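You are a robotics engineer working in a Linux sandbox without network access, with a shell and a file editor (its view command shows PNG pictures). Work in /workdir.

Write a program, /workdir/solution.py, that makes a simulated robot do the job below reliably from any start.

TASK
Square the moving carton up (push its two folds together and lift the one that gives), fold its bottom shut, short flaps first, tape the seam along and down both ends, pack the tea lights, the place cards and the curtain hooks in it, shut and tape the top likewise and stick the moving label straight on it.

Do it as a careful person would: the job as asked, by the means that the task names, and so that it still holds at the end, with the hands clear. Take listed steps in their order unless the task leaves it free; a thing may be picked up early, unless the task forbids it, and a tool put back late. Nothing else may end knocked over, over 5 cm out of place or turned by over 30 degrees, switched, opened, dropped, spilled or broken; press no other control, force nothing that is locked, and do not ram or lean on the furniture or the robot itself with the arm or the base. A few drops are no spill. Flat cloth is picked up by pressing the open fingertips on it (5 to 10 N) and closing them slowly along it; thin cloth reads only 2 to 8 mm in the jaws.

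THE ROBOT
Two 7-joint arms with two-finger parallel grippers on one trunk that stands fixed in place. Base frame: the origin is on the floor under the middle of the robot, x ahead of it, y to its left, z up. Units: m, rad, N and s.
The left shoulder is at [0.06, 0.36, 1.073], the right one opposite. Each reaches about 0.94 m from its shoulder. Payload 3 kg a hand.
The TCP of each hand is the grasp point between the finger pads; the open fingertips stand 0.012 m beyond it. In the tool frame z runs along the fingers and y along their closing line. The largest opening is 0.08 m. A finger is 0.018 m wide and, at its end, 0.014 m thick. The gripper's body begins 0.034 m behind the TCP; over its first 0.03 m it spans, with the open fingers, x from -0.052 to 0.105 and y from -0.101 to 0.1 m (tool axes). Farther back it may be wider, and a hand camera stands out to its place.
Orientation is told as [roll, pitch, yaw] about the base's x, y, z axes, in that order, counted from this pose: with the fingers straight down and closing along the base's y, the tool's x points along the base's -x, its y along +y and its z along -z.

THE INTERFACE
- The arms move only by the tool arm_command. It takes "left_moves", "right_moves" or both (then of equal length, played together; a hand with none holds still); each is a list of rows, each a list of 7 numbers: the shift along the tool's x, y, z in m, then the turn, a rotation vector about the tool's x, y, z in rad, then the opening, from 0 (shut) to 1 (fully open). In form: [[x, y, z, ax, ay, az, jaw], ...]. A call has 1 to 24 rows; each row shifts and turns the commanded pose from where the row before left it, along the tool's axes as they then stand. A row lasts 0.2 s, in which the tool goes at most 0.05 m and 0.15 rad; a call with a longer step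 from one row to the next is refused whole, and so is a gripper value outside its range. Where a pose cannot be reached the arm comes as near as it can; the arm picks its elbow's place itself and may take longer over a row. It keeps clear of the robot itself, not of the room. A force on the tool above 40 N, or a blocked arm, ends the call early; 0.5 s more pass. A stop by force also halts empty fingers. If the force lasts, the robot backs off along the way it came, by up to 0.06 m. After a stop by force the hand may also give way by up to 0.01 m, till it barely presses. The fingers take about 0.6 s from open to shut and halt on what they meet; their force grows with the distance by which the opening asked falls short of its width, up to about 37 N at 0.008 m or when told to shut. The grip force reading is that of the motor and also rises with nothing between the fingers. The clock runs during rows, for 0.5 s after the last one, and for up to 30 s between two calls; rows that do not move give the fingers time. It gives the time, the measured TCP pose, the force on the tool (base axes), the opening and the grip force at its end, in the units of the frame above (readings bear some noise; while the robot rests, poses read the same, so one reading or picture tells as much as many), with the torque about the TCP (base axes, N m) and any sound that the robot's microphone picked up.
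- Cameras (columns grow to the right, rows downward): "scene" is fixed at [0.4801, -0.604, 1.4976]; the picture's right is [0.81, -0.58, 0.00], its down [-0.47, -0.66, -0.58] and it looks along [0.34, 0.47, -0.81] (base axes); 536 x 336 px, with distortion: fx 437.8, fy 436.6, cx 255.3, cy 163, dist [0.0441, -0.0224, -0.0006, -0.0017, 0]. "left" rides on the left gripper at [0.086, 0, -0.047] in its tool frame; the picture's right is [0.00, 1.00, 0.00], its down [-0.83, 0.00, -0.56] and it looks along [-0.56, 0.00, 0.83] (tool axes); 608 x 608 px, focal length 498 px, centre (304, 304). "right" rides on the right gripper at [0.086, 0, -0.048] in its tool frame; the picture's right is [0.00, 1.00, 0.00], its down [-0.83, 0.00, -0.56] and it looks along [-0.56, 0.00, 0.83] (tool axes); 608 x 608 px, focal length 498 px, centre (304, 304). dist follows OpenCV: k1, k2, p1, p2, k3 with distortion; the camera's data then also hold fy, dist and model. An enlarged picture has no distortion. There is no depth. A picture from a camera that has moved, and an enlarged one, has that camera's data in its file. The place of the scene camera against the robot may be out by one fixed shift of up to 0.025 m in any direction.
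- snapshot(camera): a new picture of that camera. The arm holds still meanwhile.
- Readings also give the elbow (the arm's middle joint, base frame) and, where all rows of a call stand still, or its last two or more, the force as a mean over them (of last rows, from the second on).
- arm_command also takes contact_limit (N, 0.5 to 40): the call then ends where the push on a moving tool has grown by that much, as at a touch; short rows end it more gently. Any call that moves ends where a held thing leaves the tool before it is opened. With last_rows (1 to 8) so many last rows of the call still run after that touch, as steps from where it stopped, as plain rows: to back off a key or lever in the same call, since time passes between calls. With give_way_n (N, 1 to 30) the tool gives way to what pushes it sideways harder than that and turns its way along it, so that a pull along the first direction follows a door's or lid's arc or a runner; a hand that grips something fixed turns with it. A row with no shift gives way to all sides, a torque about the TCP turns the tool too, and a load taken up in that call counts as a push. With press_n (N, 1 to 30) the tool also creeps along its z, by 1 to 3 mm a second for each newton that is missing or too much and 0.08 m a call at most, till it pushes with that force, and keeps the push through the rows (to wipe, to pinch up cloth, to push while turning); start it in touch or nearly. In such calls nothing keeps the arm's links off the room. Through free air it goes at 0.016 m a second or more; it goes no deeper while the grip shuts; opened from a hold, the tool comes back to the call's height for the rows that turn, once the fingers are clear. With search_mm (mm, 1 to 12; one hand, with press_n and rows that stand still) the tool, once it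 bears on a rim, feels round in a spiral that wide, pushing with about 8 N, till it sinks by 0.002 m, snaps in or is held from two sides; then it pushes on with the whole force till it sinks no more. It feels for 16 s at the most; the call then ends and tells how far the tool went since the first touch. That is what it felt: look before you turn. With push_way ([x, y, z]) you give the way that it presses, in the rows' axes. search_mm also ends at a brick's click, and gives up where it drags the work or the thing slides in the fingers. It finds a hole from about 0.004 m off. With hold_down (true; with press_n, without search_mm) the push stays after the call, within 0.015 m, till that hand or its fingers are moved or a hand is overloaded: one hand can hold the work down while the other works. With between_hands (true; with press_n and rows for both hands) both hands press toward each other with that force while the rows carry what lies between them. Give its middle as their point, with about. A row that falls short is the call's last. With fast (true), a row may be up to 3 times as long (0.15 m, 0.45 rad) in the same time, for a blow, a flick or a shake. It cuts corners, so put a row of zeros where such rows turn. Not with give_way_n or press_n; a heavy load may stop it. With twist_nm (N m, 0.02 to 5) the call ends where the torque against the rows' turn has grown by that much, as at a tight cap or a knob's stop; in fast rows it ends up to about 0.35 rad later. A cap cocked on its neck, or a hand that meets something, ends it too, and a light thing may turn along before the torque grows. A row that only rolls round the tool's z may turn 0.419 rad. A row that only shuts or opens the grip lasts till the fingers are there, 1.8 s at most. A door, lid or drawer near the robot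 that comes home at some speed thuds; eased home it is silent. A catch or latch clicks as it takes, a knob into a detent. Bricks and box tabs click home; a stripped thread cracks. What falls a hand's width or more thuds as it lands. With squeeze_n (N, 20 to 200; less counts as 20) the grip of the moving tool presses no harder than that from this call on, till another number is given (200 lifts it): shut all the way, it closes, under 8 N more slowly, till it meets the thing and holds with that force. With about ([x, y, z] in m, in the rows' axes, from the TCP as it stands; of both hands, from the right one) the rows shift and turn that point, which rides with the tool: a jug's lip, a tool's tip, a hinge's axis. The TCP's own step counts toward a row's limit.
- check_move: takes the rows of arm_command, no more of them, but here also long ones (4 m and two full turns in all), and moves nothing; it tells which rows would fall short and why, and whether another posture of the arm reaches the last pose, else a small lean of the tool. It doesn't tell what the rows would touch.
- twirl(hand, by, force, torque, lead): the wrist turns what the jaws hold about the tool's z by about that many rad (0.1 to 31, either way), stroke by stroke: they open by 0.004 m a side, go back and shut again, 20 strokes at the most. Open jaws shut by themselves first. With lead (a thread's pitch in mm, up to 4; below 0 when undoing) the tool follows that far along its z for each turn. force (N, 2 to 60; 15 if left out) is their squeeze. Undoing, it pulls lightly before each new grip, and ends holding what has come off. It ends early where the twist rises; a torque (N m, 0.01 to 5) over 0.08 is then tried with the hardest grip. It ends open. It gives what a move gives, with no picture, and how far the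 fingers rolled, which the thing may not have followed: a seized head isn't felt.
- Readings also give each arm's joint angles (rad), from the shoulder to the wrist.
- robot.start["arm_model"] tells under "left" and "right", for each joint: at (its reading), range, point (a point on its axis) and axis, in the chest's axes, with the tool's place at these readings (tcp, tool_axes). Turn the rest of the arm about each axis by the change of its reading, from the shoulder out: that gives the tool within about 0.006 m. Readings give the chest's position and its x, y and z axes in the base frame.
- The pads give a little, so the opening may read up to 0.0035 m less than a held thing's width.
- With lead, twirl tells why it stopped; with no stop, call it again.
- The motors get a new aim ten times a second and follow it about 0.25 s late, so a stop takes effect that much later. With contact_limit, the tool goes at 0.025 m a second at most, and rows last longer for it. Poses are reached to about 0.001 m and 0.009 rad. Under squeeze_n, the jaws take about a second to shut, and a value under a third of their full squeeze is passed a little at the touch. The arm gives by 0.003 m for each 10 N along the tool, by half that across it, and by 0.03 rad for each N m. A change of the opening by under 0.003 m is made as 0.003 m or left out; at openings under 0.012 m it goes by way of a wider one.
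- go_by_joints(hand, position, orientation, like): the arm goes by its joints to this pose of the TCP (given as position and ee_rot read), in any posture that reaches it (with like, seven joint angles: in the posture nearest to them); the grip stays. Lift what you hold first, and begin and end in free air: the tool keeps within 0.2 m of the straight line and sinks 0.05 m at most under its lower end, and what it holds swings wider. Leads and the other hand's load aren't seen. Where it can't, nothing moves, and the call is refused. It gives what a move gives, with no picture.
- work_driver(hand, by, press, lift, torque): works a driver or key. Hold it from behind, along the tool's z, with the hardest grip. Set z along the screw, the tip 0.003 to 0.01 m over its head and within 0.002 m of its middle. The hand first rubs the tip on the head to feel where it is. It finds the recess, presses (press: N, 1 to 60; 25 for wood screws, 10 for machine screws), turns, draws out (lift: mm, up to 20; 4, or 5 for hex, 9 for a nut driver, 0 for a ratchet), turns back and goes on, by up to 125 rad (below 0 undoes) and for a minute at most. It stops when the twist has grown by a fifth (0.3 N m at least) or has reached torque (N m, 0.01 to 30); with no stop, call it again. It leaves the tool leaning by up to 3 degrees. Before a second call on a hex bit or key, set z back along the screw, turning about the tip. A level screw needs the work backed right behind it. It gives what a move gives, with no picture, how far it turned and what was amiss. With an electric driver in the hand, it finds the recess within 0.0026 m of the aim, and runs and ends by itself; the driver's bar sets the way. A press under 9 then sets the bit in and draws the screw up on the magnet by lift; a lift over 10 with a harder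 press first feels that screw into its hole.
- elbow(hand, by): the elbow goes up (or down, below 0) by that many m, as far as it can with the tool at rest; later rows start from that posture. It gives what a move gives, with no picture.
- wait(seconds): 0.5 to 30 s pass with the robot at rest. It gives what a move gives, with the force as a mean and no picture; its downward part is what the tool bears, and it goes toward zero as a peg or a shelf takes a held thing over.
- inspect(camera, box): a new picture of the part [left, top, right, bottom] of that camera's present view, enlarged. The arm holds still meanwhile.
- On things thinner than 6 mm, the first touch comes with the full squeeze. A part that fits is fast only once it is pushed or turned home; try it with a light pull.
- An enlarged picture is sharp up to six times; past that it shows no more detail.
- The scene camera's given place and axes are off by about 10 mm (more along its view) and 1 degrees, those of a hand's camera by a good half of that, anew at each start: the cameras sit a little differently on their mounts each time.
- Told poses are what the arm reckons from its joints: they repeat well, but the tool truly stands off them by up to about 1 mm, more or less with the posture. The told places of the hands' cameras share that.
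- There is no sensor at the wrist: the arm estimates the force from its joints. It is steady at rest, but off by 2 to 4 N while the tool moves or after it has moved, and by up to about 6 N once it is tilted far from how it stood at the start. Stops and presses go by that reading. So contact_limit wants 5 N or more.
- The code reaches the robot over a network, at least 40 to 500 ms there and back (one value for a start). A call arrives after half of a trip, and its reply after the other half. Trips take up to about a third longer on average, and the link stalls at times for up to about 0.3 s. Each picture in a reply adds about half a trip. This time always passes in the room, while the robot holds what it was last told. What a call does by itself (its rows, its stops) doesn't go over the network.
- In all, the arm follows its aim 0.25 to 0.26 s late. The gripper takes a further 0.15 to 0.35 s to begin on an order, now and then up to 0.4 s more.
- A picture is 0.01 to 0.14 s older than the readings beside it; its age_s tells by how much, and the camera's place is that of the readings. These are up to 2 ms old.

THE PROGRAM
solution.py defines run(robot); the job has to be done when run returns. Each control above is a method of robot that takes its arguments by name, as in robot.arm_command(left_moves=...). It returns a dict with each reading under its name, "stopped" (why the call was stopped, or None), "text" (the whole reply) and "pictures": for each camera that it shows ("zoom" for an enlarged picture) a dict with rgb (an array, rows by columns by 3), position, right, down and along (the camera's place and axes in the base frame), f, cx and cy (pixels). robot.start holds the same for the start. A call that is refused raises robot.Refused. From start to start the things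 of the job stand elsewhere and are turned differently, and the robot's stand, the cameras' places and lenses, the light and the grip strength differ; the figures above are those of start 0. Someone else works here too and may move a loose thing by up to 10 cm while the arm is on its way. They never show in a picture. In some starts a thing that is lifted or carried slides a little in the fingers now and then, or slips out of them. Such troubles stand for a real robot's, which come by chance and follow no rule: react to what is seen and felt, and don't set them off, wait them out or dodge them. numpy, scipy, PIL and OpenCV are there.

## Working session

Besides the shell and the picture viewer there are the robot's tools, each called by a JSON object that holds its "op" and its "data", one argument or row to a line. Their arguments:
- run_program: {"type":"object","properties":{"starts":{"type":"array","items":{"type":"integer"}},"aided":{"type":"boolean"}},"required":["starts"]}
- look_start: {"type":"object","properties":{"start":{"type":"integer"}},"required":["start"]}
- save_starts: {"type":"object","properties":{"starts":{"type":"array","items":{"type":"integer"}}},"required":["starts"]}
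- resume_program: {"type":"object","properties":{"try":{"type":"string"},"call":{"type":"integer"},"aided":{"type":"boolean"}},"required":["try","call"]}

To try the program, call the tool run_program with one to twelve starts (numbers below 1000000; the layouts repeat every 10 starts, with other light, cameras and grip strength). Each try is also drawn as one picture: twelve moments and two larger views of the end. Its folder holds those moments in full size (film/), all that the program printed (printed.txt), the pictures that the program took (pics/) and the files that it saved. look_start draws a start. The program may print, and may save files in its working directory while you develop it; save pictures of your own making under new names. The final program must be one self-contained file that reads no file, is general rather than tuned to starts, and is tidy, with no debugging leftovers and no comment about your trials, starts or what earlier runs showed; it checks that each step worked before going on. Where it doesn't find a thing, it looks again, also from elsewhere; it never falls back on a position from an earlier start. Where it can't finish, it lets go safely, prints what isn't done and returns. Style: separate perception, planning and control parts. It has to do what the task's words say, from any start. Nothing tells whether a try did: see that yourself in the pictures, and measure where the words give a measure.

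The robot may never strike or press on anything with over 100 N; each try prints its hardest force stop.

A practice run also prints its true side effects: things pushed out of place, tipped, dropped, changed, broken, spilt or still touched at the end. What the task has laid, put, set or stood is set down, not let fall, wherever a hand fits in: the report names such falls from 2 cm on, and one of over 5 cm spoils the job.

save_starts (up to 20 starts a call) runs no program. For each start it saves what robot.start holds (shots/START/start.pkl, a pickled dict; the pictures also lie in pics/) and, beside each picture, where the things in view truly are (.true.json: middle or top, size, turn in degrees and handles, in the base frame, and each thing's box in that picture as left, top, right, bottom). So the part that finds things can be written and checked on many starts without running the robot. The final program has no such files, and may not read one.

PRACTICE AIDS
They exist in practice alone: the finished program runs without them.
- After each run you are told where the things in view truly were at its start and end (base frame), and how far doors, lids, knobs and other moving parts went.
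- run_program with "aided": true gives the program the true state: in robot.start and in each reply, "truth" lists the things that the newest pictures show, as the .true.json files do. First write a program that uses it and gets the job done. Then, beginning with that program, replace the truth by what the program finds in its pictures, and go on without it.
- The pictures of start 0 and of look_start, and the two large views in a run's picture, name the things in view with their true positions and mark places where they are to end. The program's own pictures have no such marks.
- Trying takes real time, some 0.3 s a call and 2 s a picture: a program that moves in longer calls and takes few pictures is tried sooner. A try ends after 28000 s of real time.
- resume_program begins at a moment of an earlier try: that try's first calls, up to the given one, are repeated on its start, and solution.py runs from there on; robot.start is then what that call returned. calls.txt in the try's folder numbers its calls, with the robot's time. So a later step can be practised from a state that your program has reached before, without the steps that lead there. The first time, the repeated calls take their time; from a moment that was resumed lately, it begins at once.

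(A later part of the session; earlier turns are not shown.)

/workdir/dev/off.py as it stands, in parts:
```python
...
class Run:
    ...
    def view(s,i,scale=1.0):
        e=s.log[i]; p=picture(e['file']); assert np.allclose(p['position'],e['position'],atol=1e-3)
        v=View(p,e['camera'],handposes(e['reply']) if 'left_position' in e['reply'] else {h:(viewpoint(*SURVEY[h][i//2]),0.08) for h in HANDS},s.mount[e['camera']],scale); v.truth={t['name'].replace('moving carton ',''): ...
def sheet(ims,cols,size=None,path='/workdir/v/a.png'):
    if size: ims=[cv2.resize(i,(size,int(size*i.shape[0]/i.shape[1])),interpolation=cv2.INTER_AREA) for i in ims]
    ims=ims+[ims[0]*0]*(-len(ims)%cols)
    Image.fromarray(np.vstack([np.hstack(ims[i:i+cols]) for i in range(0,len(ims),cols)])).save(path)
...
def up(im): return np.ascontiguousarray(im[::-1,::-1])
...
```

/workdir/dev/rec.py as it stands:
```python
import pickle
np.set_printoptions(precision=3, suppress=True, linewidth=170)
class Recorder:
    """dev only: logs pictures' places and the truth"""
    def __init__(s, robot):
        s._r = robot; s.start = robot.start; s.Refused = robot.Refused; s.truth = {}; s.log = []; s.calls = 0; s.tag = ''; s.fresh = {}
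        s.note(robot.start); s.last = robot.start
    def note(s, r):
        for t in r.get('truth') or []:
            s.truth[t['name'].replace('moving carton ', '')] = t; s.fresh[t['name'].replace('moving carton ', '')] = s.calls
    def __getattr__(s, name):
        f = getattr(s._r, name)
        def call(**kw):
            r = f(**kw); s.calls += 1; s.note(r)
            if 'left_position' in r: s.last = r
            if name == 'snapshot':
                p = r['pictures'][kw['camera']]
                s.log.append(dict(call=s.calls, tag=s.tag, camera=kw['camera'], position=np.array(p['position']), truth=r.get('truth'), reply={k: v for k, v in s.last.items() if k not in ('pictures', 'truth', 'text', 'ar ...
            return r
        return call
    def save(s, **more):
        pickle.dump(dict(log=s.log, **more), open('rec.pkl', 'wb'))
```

```bash
cd /workdir; cat dev/src/1b_finders.py; python3 dev/lint.py | grep -v 'top\|unused local' | head -20; awk 'length>120' dev/src/*.py | wc -l; awk 'length>130' dev/src/*.py | wc -l
```

```text
# ---------------------------------------------------------------------------
# Perception: how the cameras sit on the hands
# ---------------------------------------------------------------------------

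MOUNT_SPREAD = np.tile([0.005, 0.005, 0.007, 0.5, 0.5, 0.5], 2)


def remount(views, values):
    """Give the views the mounts that six values for each hand's camera stand for."""
    mounts = {hand: nudge(values[6 * index:][:6]) for index, hand in enumerate(HANDS)}
    for view in views:
        view.remount(mounts[view.hand])
    return mounts


def matched_rays(views):
    """For each pair of views, the rays of the features that both show."""
    sift, features, pairs = cv2.SIFT_create(2500, contrastThreshold=0.015), [], []
    for view in views:
        points, traits = sift.detectAndCompute(cv2.cvtColor(view.rgb, cv2.COLOR_RGB2GRAY), None)
        if len(points) > 2:
            features.append((view, view.rays([point.pt for point in points]), traits))
    for (first, first_rays, first_traits), (second, second_rays, second_traits) in itertools.combinations(features, 2):
        matches = cv2.BFMatcher().knnMatch(first_traits, second_traits, k=2)
        index = np.array([(a.queryIdx, a.trainIdx) for a, b in matches if a.distance < 0.75 * b.distance])
        if len(index):
            pairs.append((first, second, first_rays[index[:, 0]], second_rays[index[:, 1]]))
    return pairs


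def mounts_by_features(views):
    """How far each camera sits off its told place: its rays must meet those of the other views."""
    def misses(scaled, pairs):
        remount(views, scaled * MOUNT_SPREAD)
        for first, second, first_rays, second_rays in pairs:
            rays = first_rays @ first.pose[:3, :3].T, second_rays @ second.pose[:3, :3].T
            normals = np.cross(second.eye - first.eye, rays)
            yield first.f * np.sum(normals[0] * rays[1], axis=1) / np.hypot(*norm(normals, axis=2))

    def residuals(scaled, pairs):
        return np.concatenate([miss / np.sqrt(max(len(miss) / 20, 1)) for miss in misses(scaled, pairs)] + [scaled])

    matches, scaled = matched_rays(views), np.zeros(12)
    for gate in (20, 6, 2.5, 2):
        pairs = [(first, second, first_rays[abs(miss) < gate], second_rays[abs(miss) < gate])
                 for (first, second, first_rays, second_rays), miss in zip(matches, misses(scaled, matches))]
        scaled = least_squares(residuals, scaled, args=(pairs,), loss='soft_l1', f_scale=gate / 4).x
    return scaled * MOUNT_SPREAD


def mounts_by_edges(views, rough, poses, others):
    """The mounts with which all pictures of the things at these poses agree best."""
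    def model(values):
        remount(views, values)
        shapes = [SHAPES[name].at(slid(poses[name], change)) for name, change in zip(poses, values[12:].reshape(-1, 3))]
        return Shape(np.vstack([shape.edges for shape in shapes]), [box for shape in shapes for box in shape.solids])

    spread = [*MOUNT_SPREAD, *(0.01, 0.01, 3) * len(poses)]
    return refine(views, model, spread, others, (8, 6, 4, 3, 2, 2), np.append(rough, np.zeros(3 * len(poses))))[:12]


# ---------------------------------------------------------------------------
# Perception: finding the things
# ---------------------------------------------------------------------------

class NotSeen(Trouble):
    """The pictures do not show a thing."""


def grid(xs, ys, z):
    return np.array([(x, y, z) for x in xs for y in ys])


def outline(*corners):
    return np.vstack([line(*ends) for ends in itertools.pairwise(corners)])


def block_shape(size, colour):
    spots = grid(np.linspace(-0.42, 0.42, 4), (-0.36, 0.36), 0.5) * size
    return Shape.of([Box(np.eye(4), size)], colour=colour, spots=spots)


def gun_shapes():
    """The tape gun from the side of its roll, and from the side of its steel plate."""
    handle = box_from(np.eye(4), *(np.add(ends, (0.001, -0.001)) for ends in HANDLE))
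    rim, core = (ring(HUB @ shift(z=0.024), radius) for radius in (ROLL_RADIUS, 0.038))
    red = np.vstack([grid([GRIP_SPOT[0]], (-0.19, -0.22, -0.25, -0.285), 0.017),
                     apply(HUB, grid((-0.024, 0.02), (-0.02, 0.02), 0.024))])
    roll_side = Shape.of([handle], rim, core, ring(HUB @ shift(z=0.029), 0.014), ring(shift(z=0.025), ROLLER_RADIUS),
                         colour='red', spots=red)
    plate = outline(*[(x, y, -0.029) for x, y in PLATE + PLATE[:1]])
    beside_plate = np.vstack([rim, core]) * (1, 1, -1)
    return roll_side, Shape.of([handle], plate, beside_plate[beside_plate[:, 0, 0] < PLATE[0][0] - 0.004],
                               rim[rim[:, 0, 0] > ROLL_CENTRE[0] + 0.025], colour='red', spots=red[:6] * (1, 1, -1))


def flat_shape():
    """The flat carton's upper layer, a short and a long wall with two flaps each; the slits count most."""
    lines = []
    for body, reach, fold, flap, slit, low in ((0.047, 0.128, 0.1913, 0.1875, 0.0329, 0.0065),
                                               (0.051, 0.132, -0.1913, -0.1875, 0.0277, 0.0112)):
        lines += [line((-body, fold, low), (body, fold, low)), line((-reach, flap, 0.002), (-reach, slit, 0.002))]
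        for side in (1, -1):
            corners = np.array([(body, flap, low), (reach, flap, low), (reach, slit, 0.012), (body, slit, 0.012)])
            corners[:, 0] *= side
            lines += [outline(*corners)] + 3 * [line(*corners[2:])]
    return Shape.of([], *lines)


SHAPES = {'board': block_shape(BOARD_SIZE, 'dark'), 'label': block_shape((*LABEL_SIZE, 0.0004), 'white'),
          'flat carton': flat_shape(), 'tape': Shape.of([], *(line((-0.1, y, 0), (0.1, y, 0)) for y in (-0.024, 0.024))),
          **dict(zip(('tape gun', 'plate side'), gun_shapes())),
          **{name: block_shape(size, PACK_COLOURS[name]) for name, size in PACK_SIZES.items()}}


def candidates(views, shape, pose, reach, turn, count, others=()):
    """The likeliest poses of a shape that has slid over the table from a pose, but not into other things."""
    placed, size = shape.at(pose), norm(np.ptp(shape.edges[:, 0], axis=0)) / 2
    blur = 3 if size < 0.1 else 6 if reach > 0.05 else 4
    step = 0.0015 * blur * min(1, 1500 * max(norm(view.eye - place(pose)) / view.f for view in views))
    changes = slides(pose, reach, step, turn, np.degrees(1.3 * step / size))
    for box in others:
        changes = changes[box.distance((changes @ pose)[:, :3, 3]) > 0.01]
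    if shape.colour:
        counts = cover(views, placed, changes)
        changes = changes[np.argsort(-counts)[:min(8000 // len(views), np.sum(counts >= 0.6 * counts.max()))]]
    scores, poses = search(views, placed, changes, blur), changes @ pose
    ends = poses[:, :3, 3] + size * np.array([1, -1])[:, None, None] * poses[:, :3, 0]
    for _ in range(count):
        best = np.argmax(scores)
        yield poses[best]
        scores[norm(ends - ends[:, best, None], axis=-1).max(axis=0) < 3 * step] = -np.inf


def fit(views, shape, pose, others):
    """The pose next to a rough one; a fine search tells close parallel edges apart."""
    def refined(start, reaches):
        return slid(start, refine(views, lambda values: shape.at(slid(start, values)), (0.01, 0.01, 5), others, reaches))

    pose = refined(pose, (8, 6, 4))
    changes = slides(pose, 0.005, 0.001, 0, 1)
    return refined(changes[np.argmax(search(views, shape.at(pose), changes, 1, 300))] @ pose, (2, 2))


def require(views, name, shape, others, least):
    """Make sure that the pictures bear out a shape's edges and its colour."""
    share = support(views, shape, others)
    if shape.colour:
        hits = [view.coloured(shape.spots, shape.colour)[view.sees(shape.spots, others)] for view in views]
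        share *= min(1, 2 * sum(map(np.sum, hits)) / max(sum(map(len, hits)), 3))
    if share < least:
        raise NotSeen(f'the {name} cannot be seen')


def find(views, name, guess, reach, turn, others=(), shape=None, least=0.5):
    """The pose of a thing that lies within some distance and angle of a guess."""
    shape = shape or SHAPES[name]
    fits = [fit(views, shape, rough, others) for rough in candidates(views, shape, guess, reach, turn, 4, others)]
    best = max(fits, key=lambda pose: merit(views, shape.at(pose), others, 1))
    require(views, name, shape.at(best), others, least)
    return best


def find_table_edge(views, board):
    xs = board[0, 3] + span(-0.3, -0.18, 0.002)
    edge = Shape.of([], line((0, -0.5, TABLE), (0, 0.35, TABLE)))
    return xs[np.argmax(search(views, edge, np.array([shift(x) for x in xs]), 3))]


def find_all(views):
    """The cameras' mounts, the scene and the flat carton."""
    rough = mounts_by_features(views)
    remount(views, rough)
    board = find(views, 'board', shift(0.8, 0.15, BOARD_TOP - BOARD_SIZE[2] / 2), 0.2, 25)
    label = find(views, 'label', board @ shift(0.08, 0, LABEL_HEIGHT - board[2, 3]), 0.1, 25)
    others = [feeder_box(label)]
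    poses = {'board': board, 'label': label,
             'tape gun': find(views, 'tape gun', shift(0.9, -0.5, GUN_HEIGHT) @ rz(-90), 0.22, 55),
             'flat carton': find(views, 'flat carton', shift(0.75, -0.2, TABLE), 0.16, 22)}
    for name, size in PACK_SIZES.items():
        poses[name] = find(views, name, board @ shift(-0.06, 0, (BOARD_SIZE[2] + size[2]) / 2), 0.17, 90, others)
    mounts = remount(views, mounts_by_edges(views, rough, poses, others))
    poses = {name: fit(views, SHAPES[name], pose, others) for name, pose in poses.items()}
    scene = Scene(find_table_edge(views, board), Box(poses['board'], BOARD_SIZE), poses['label'], poses['tape gun'],
                  {name: Box(poses[name], size) for name, size in PACK_SIZES.items()})
    return mounts, scene, poses['flat carton']


def find_pack(views, name, guess, reach, turn, others):
    return Box(find(views, name, guess.pose, reach, turn, others, block_shape(guess.size, PACK_COLOURS[name])), guess.size)


def require_footing(pack, board):
    """Make sure that a pack was found at the height of what lies under it."""
    level = BOARD_TOP if board.distance([*pack.pose[:2, 3], BOARD_TOP]) < 0.001 else TABLE
    if abs(pack.pose[2, 3] - pack.size[2] / 2 - level) > 0.001:
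        raise NotSeen('a pack does not lie where it seems to')
    return pack


def find_stray_pack(views, name, around, board, others):
    """A pack anywhere around a place, on the board or on the table, on its back or on its side."""
    length, width, height = PACK_SIZES[name]
    found = []
    for size, level in itertools.product(((length, width, height), (length, height, width)), (BOARD_TOP, TABLE)):
        shape = block_shape(size, PACK_COLOURS[name])
        with suppress(NotSeen):
            pose = find(views, name, shift(*around[:2], level + size[2] / 2), 0.25, 90, others, shape)
            found.append((support(views, shape.at(pose), others), require_footing(Box(pose, size), board)))
    if not found:
        raise NotSeen(f'the {name} cannot be seen')
    return max(found, key=lambda entry: entry[0])[1]


def find_gripped_pack(views, name, guess):
    """A pack between the fingers, in whose shade its colour tells little."""
    return find(views, name, guess.pose, 0.045, 3, shape=block_shape(guess.size, None), least=0)


def find_gun(views, guess, reach, turn, others=()):
    """The gun with the same side up as in a guess, and how well the pictures bear it out."""
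    side, least = ('plate side', 0.42) if upside_down(guess) else ('tape gun', 0.58)
    shape = SHAPES[side].at(inv(HUB))
    hub = find(views, 'tape gun', guess @ HUB, reach, turn, others, shape, least)
    return hub @ inv(HUB), support(views, shape.at(hub), others)


def find_stray_gun(views, others):
    """The gun anywhere on the right half of the table, turned any way and with either side up."""
    found = []
    for lie in (np.eye(4), rx(4) @ ry(180)):
        with suppress(NotSeen):
            found.append(find_gun(views, shift(0.76, -0.48, GUN_HEIGHT) @ lie @ inv(HUB), 0.4, 180, others))
    if not found:
        raise NotSeen('the tape gun cannot be seen')
    return max(found, key=lambda entry: entry[1])[0]


def find_held_gun(views, hand, grip):
    """The pose of the gun in the hand; it may have slid or swung between the jaws since it was taken with a grip."""
    def slipped(values):
        return hand @ frame(values[:3]) @ ry(values[3]) @ inv(grip)

    shape, guess = replace(SHAPES['plate side'], colour=None), hand @ inv(grip)
    trials = np.array(list(itertools.product(span(-0.03, 0.03, 0.004), [0], span(-0.012, 0.028, 0.004), span(-21, 21, 1.5))))
    scores = search(views, shape.at(guess), np.array([slipped(values) for values in trials]) @ inv(guess), 3)
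    values = refine(views, lambda values: shape.at(slipped(values)), (0.02, 0.001, 0.008, 10), (), (6, 4, 3, 2, 2),
                    trials[np.argmax(scores)])
    require(views, 'tape gun', shape.at(slipped(values)), (), 0.4)
    return slipped(values * (1, 0, 1, 1))


def fit_carton(views, carton, reaches):
    def changed_by(values):
        return Carton(slid(carton.pose, values), carton.corner + values[3], tuple(carton.upper + values[4:]), carton.lower)

    spread = [0.01, 0.01, 5, 3] + [6 if flap in carton.loose_flaps else 0.01 for flap in FLAPS]
    return changed_by(refine(views, lambda values: Shape.of(changed_by(values).boxes()), spread, (), reaches))


def find_carton(views, guess):
    """The carton near a guess; two views also tell a flap that stands quite otherwise."""
    def worth(trial):
        return merit(views, Shape.of(trial.boxes()), (), 2)

    shape = Shape.of(replace(guess, pose=np.eye(4)).boxes())
    poses = [guess.pose, *candidates(views, shape, guess.pose, 0.025, 10, 2), *candidates(views, shape, guess.pose, 0.12, 30, 2)]
    carton = max((fit_carton(views, replace(guess, pose=pose), (8, 6, 4)) for pose in poses), key=worth)
    if len(views) > 1:
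        carton = max([carton] + [fit_carton(views, replace(carton, corner=carton.corner + change), (6, 4, 3))
                                 for change in (-5, 5)], key=worth)
        for flap in FLAPS[::-1]:
            if flap in carton.loose_flaps:
                other = max((carton.folded({flap: angle}) for angle in span(-40, 84, 4)), key=worth)
                carton = other if worth(other) > worth(carton) + 5 else carton
    carton = fit_carton(views, carton, (4, 3, 2, 2))
    distance, angle = apart(carton.pose, guess.pose)
    require(views, 'carton', Shape.of(carton.boxes()), (), 0.25 if distance < 0.015 and angle < 5 else 0.36)
    return carton
unused ['run']
long lines 6 of 2113
28
1
```

```bash
cd /workdir; ls v | head -30; ls runs | head -12; ls pics | head; ls runs/112_start70; cat dev/scn.py | head -40
```

```text
a.png
b.png
c.png
scenes.png
002_start9
003_start0
004_start0
005_start10
006_start10
007_start10
008_start10
009_start10
010_start10
011_start10
012_start10
013_start10
calls.txt
film
film.png
log.txt
pics
printed.txt
rec.pkl
solution.py
exec(open('/workdir/dev/off.py').read())
def unplain(x):
    if isinstance(x, tuple) and len(x) == 2 and isinstance(x[0], str): return globals()[x[0]](**{k: unplain(v) for k, v in x[1].items()})
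    if isinstance(x, dict): return {k: unplain(v) for k, v in x.items()}
    return x
EDGE=[0.565,0.555,0.55,0.56,0.615,0.565,0.57,0.58,0.545,0.575]
def scene(k):
    q=pickle.load(open('/workdir/runs/071_start%d/rec.pkl'%(30+k),'rb'))['queries']
    S=unplain(pickle.loads(q[0]['result'])); F=pickle.loads(q[1]['result']); return S,F
def top(im,box,col,t=1):
    c=box.corners()[:,:2]; u=np.stack([(0.35-c[:,1])*380,(1.0-c[:,0])*380],1); cv2.polylines(im,[cv2.convexHull(u.astype(np.int32))],True,col,t)
def sheetbox(F): return box_from(F,(-0.131,0.131),(-0.1915,0.1915),(0,0.008))
def canvas(S):
    im=np.full((200,440,3),255,np.uint8); r=int((1-S.table_edge)*380); im[r]=(150,150,150)
    for b in S.obstacles(): top(im,b,(0,0,0))
    return im
if __name__=='__main__' and 'scn' in sys.argv[0]:
    ims=[]
    for k in range(10):
        S,F=scene(k); im=canvas(S); top(im,sheetbox(F),(200,120,0)); G=plan_flat_place(F,S); top(im,sheetbox(G),(0,160,0))
        for h,p in flat_grip(G,0.394).items():
            for b in hand_boxes(p,0.048)[:3]: top(im,b,(0,0,255))
        cv2.putText(im,str(k),(5,20),0,0.7,(255,0,0),2); ims.append(im); print(k,round(S.table_edge,3),EDGE[k],place(F)[:2],round(heading(F)),place(S.gun)[:2],round(heading(S.gun)))
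    sheet(ims,3)
ALL=[d[5:] for d in sorted(glob.glob('runs/07[18]*')+glob.glob('runs/080*'))]
def Cal(n):
    R=Run(n)
    if os.path.exists('dev/cal/%s.pkl'%n): R.mount,R.P=pickle.load(open('dev/cal/%s.pkl'%n,'rb'))
    return R
def Q(R,kind): return [dict(q,guess=unplain(pickle.loads(q['guess'])),result=unplain(pickle.loads(q['result'])),k=k) for k,q in enumerate(R.rec['queries']) if q['kind']==kind]
def err(a,b,per=360): return '(%3.0f %3.0f %4.1f)'%(*((place(a)-place(b))[:2]*1000),wrap(heading(a)-heading(b),per))
```

View /workdir/runs/112_start70/film.png

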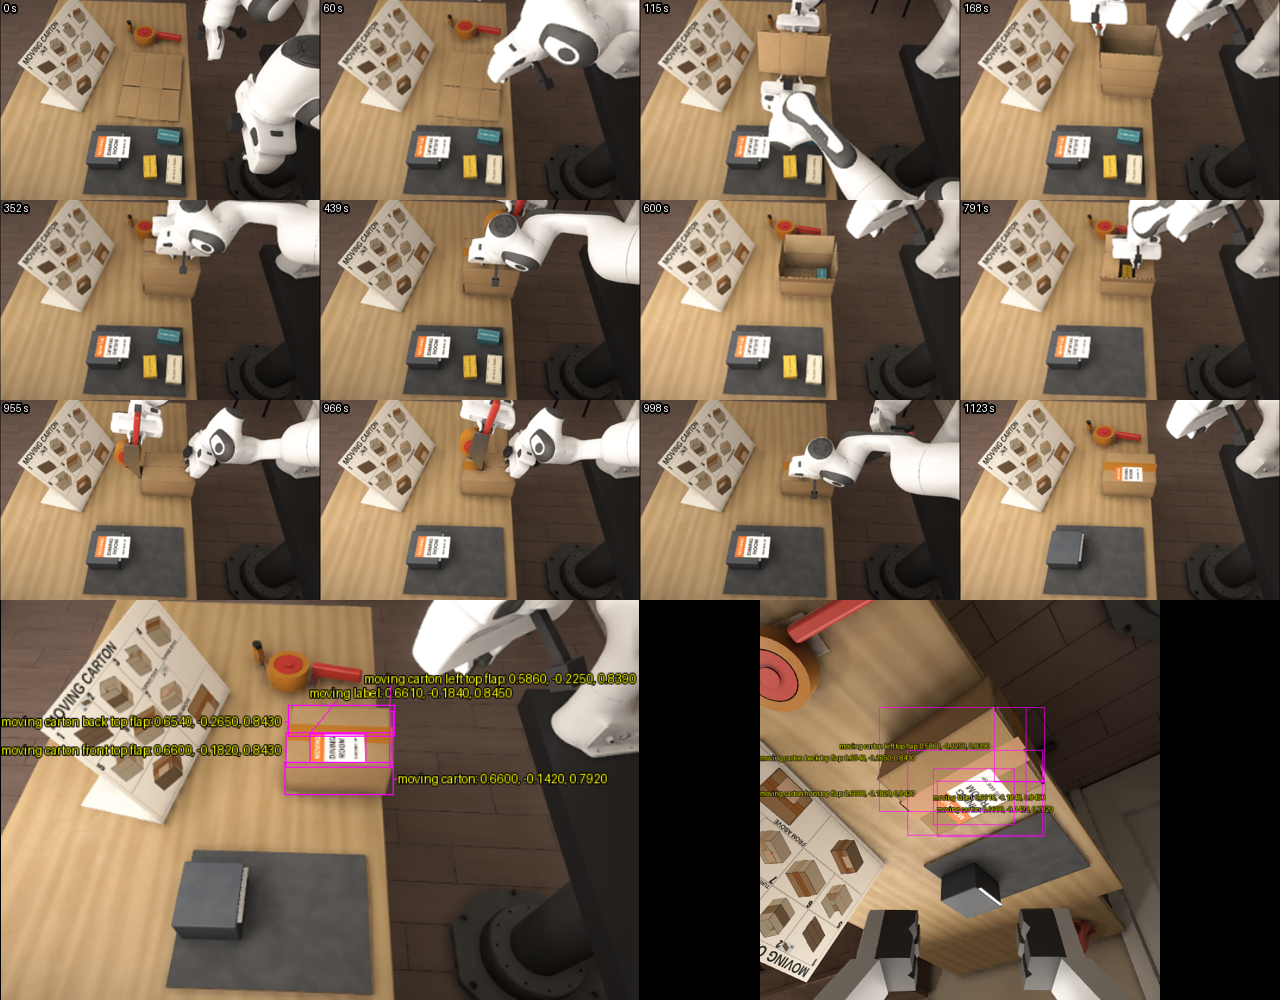

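```bash
cd /workdir; export OMP_NUM_THREADS=1 OPENBLAS_NUM_THREADS=1; cat > dev/t50.py <<'E'
exec(open('dev/scn.py').read())
R=Run('112_start70')
ims=[up(R.view(i).rgb) for i in (3,8,9,10)]
sheet(ims,2,608)
E
python3 dev/t50.py
```

```text
(no output)
```

View /workdir/v/a.png

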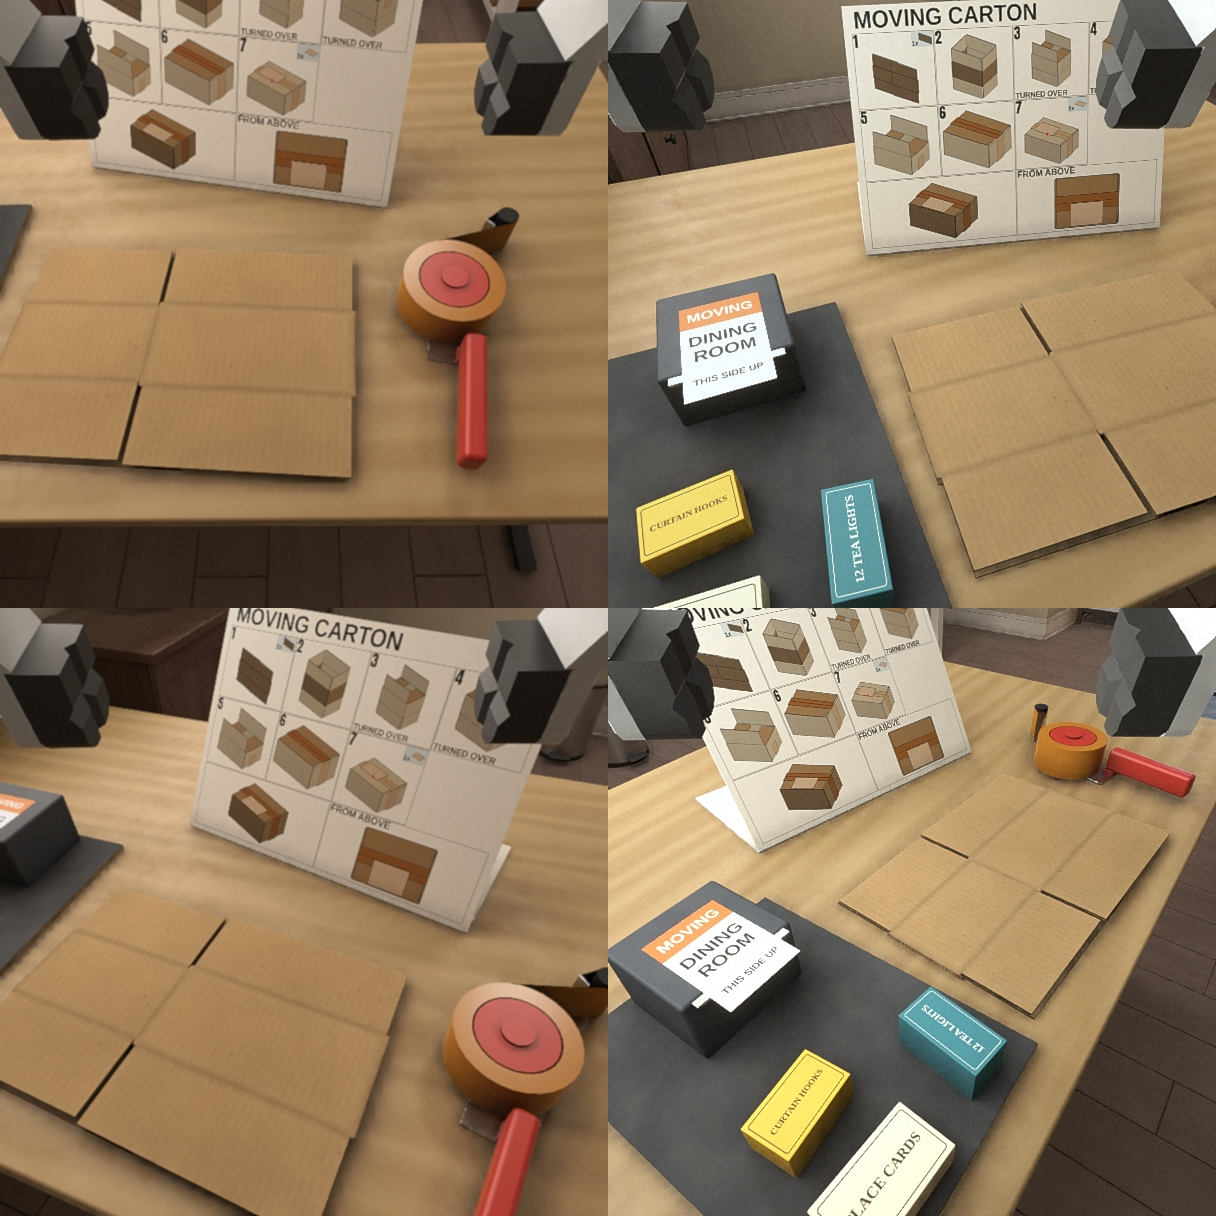

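```bash
cd /workdir; awk 'length>120{print FILENAME":"FNR": "$0}' dev/src/*.py | sed 's#dev/src/##'; cat dev/build.py; cat dev/ed.py
```

```text
1a_views.py:7:            'dark': (0.04, -0.04, 80), 'brown': (0.24, -0.36, 135), 'red': (0.90, -0.15, 80), 'orange': (0.45, -0.70, 125)}
1b_finders.py:111:           'flat carton': flat_shape(), 'tape': Shape.of([], *(line((-0.1, y, 0), (0.1, y, 0)) for y in (-0.024, 0.024))),
1b_finders.py:138:         return slid(start, refine(views, lambda values: shape.at(slid(start, values)), (0.01, 0.01, 5), others, reaches))
1b_finders.py:190:     return Box(find(views, name, guess.pose, reach, turn, others, block_shape(guess.size, PACK_COLOURS[name])), guess.size)
1b_finders.py:245:     trials = np.array(list(itertools.product(span(-0.03, 0.03, 0.004), [0], span(-0.012, 0.028, 0.004), span(-21, 21, 1.5))))
1b_finders.py:255:         return Carton(slid(carton.pose, values), carton.corner + values[3], tuple(carton.upper + values[4:]), carton.lower)
1b_finders.py:267:     poses = [guess.pose, *candidates(views, shape, guess.pose, 0.025, 10, 2), *candidates(views, shape, guess.pose, 0.12, 30, 2)]
2_planning.py:62:     return [frame(place(pose), rz(turn * share)[:3, :3] @ pose[:3, :3]) for pose, share in zip(way, (1 / 3, 2 / 3))] + [goal]
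2_planning.py:310: # Stations of the roller: x, height and slant. Where they lie in the carton, the give of arm and grip presses the tape on.
2_planning.py:315: TAPE_PARTING = (-END + 0.011, LEG, LOW), (-END - 0.012, LEG, 35), (-END - 0.028, LEG + 0.01, 40), (-END - 0.028, 0.08, 40)
2_planning.py:331:             [(END - 0.022, TOP - 0.005, 76, 16 * weak, 0.003 * weak), (END - 0.045, TOP - 0.008, 76, 6 * weak, 0.003 * weak),
2_planning.py:391:             key=lambda y: min(0.008, clearance(apply(in_carton(carton.face, *stations[-1], y), hand), walls[2:4] + walls[6:]))
2_planning.py:461:     poses = {'left': [long_flap_hold(top, 90)[0], side_hold(top, 0), long_flap_press(top, 90), splay_grip(top, 0.055, 0.06)['left'],
3_control.py:63:             count = max(np.divide(apart(start, goal), (speed, turn_speed)).max() for (start, _), (goal, _) in legs.values())
3_control.py:71:         rows = {hand + '_moves': [np.r_[place(inv(start) @ goal), turn_between(start, goal), np.clip(jaw, 0, 1)].tolist()
3_control.py:72:                                   for (start, _), (goal, jaw) in itertools.pairwise(way)] for hand, way in stations.items()}
4_job.py:12: GUN_SEARCH = ((0.70, -0.62, 0.76), 0, 65, 0.56), ((0.72, -0.42, 0.76), 30, 65, 0.56), ((0.84, -0.32, 0.76), 70, 58, 0.56)
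4_job.py:180:         way = turning_way(hand, arms.aim[hand], raised(pose, height)) if points_down(arms.aim[hand]) else [raised(pose, height)]
4_job.py:422:         self.arms.move(right=[self.gun(*station) for station in stations], speed=0.004, turn_speed=3, hold=1, slack=None)
4_job.py:431:         arms.move(left=[long_flap_hold(face, angle) for angle in span(first, 90, 8)] + [long_flap_hold(face, 90, -0.008)],
4_job.py:460:         if apart(self.scene.gun, self.gun_aside)[1] > 45 or not can_take_gun(self.scene.gun, GUN_GRIP, self.carton.boxes()):
4_job.py:489:         arms.together([wall_grip(work, roll, 0.012, tight) for roll in span(10, 90, 10)] + [wall_grip(work, 90, 0, tight)],
4_job.py:495:         arms.together([wall_grip(work, roll, 0.012, tight, True) for roll in span(90, 180, 10)], speed=0.01, turn_speed=6)
4_job.py:514:         arms.together([splay_grip(face, *spot) for spot in ((0.08, 0.06), (0.10, 0.056), (0.115, 0.048), (0.128, 0.036))],
4_job.py:562:             grasp = plan_grasp(ALL_GRASPS, self.scene.packs[name], others + self.carton.boxes(), 0.003 - 0.002 * self.failures)
4_job.py:603:         arms.move(left=viewpoint(place(self.scene.label), -20 - 10 * self.failures, 46, 0.3), jaws={'left': 1.0}, hold=1)
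4_job.py:620:         arms.move(right=[label_dab(surface, 0.05, 0.05), label_dab(surface, 0.03, 0.01)], jaws={'right': 0.4}, speed=0.03)
4_job.py:627:         arms.move(left=[shift(y=0.15) @ label_grip(surface, -0.065, 0.04), shift(y=0.22) @ label_grip(surface, -0.065, 0.14)],
"""build.py [final=1] [from=RUN:STEP] [last=N] [call=N] [extra=file] [snap=func] -> solution.py"""
import sys,glob,pickle,base64
o=dict(a.split('=') for a in sys.argv[1:])
src=''.join(open(f).read().rstrip('\n')+'\n\n\n' for f in sorted(glob.glob('/workdir/dev/src/*.py'))).rstrip('\n')+'\n'
if 'final' not in o:
    state,first,call0='',0,0
    if 'from' in o:
        run,first=o['from'].split(':'); first=int(first); d=sorted(glob.glob('/workdir/runs/%s*'%run))[-1]
        call0,st=pickle.load(open(d+'/rec.pkl','rb'))['states'][first]; state=base64.b64encode(st).decode(); print('resume',d.split('/')[-1],'call',call0)
    call0=int(o.get('call',call0))
    src+='SNAP=%r\n'%o.get('snap','').split(',')+'FIRST,LAST,CALL0=%d,%d,%d\nSTATE=%r\n'%(first,int(o.get('last',99)),call0,state)+open('/workdir/dev/rec.py').read()+open('/workdir/dev/aid.py').read()
    for f in filter(None,o.get('extra','').split(',')): src+=open(f).read()
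open('/workdir/solution.py','w').write(src); exec(compile(src,'solution.py','exec'),{'__name__':'__main__'})
def sub(path, *pairs):
    path='/workdir/dev/src/'+path if '/' not in path else path
    s=open(path).read()
    for a,b in pairs:
        assert s.count(a)==1,(a,s.count(a)); s=s.replace(a,b)
    open(path,'w').write(s)
def cut(path, a, b, new):
    path='/workdir/dev/src/'+path if '/' not in path else path
    s=open(path).read(); i=s.index(a); j=s.index(b,i) if b else len(s)
    open(path,'w').write(s[:i]+new+s[j:])
```

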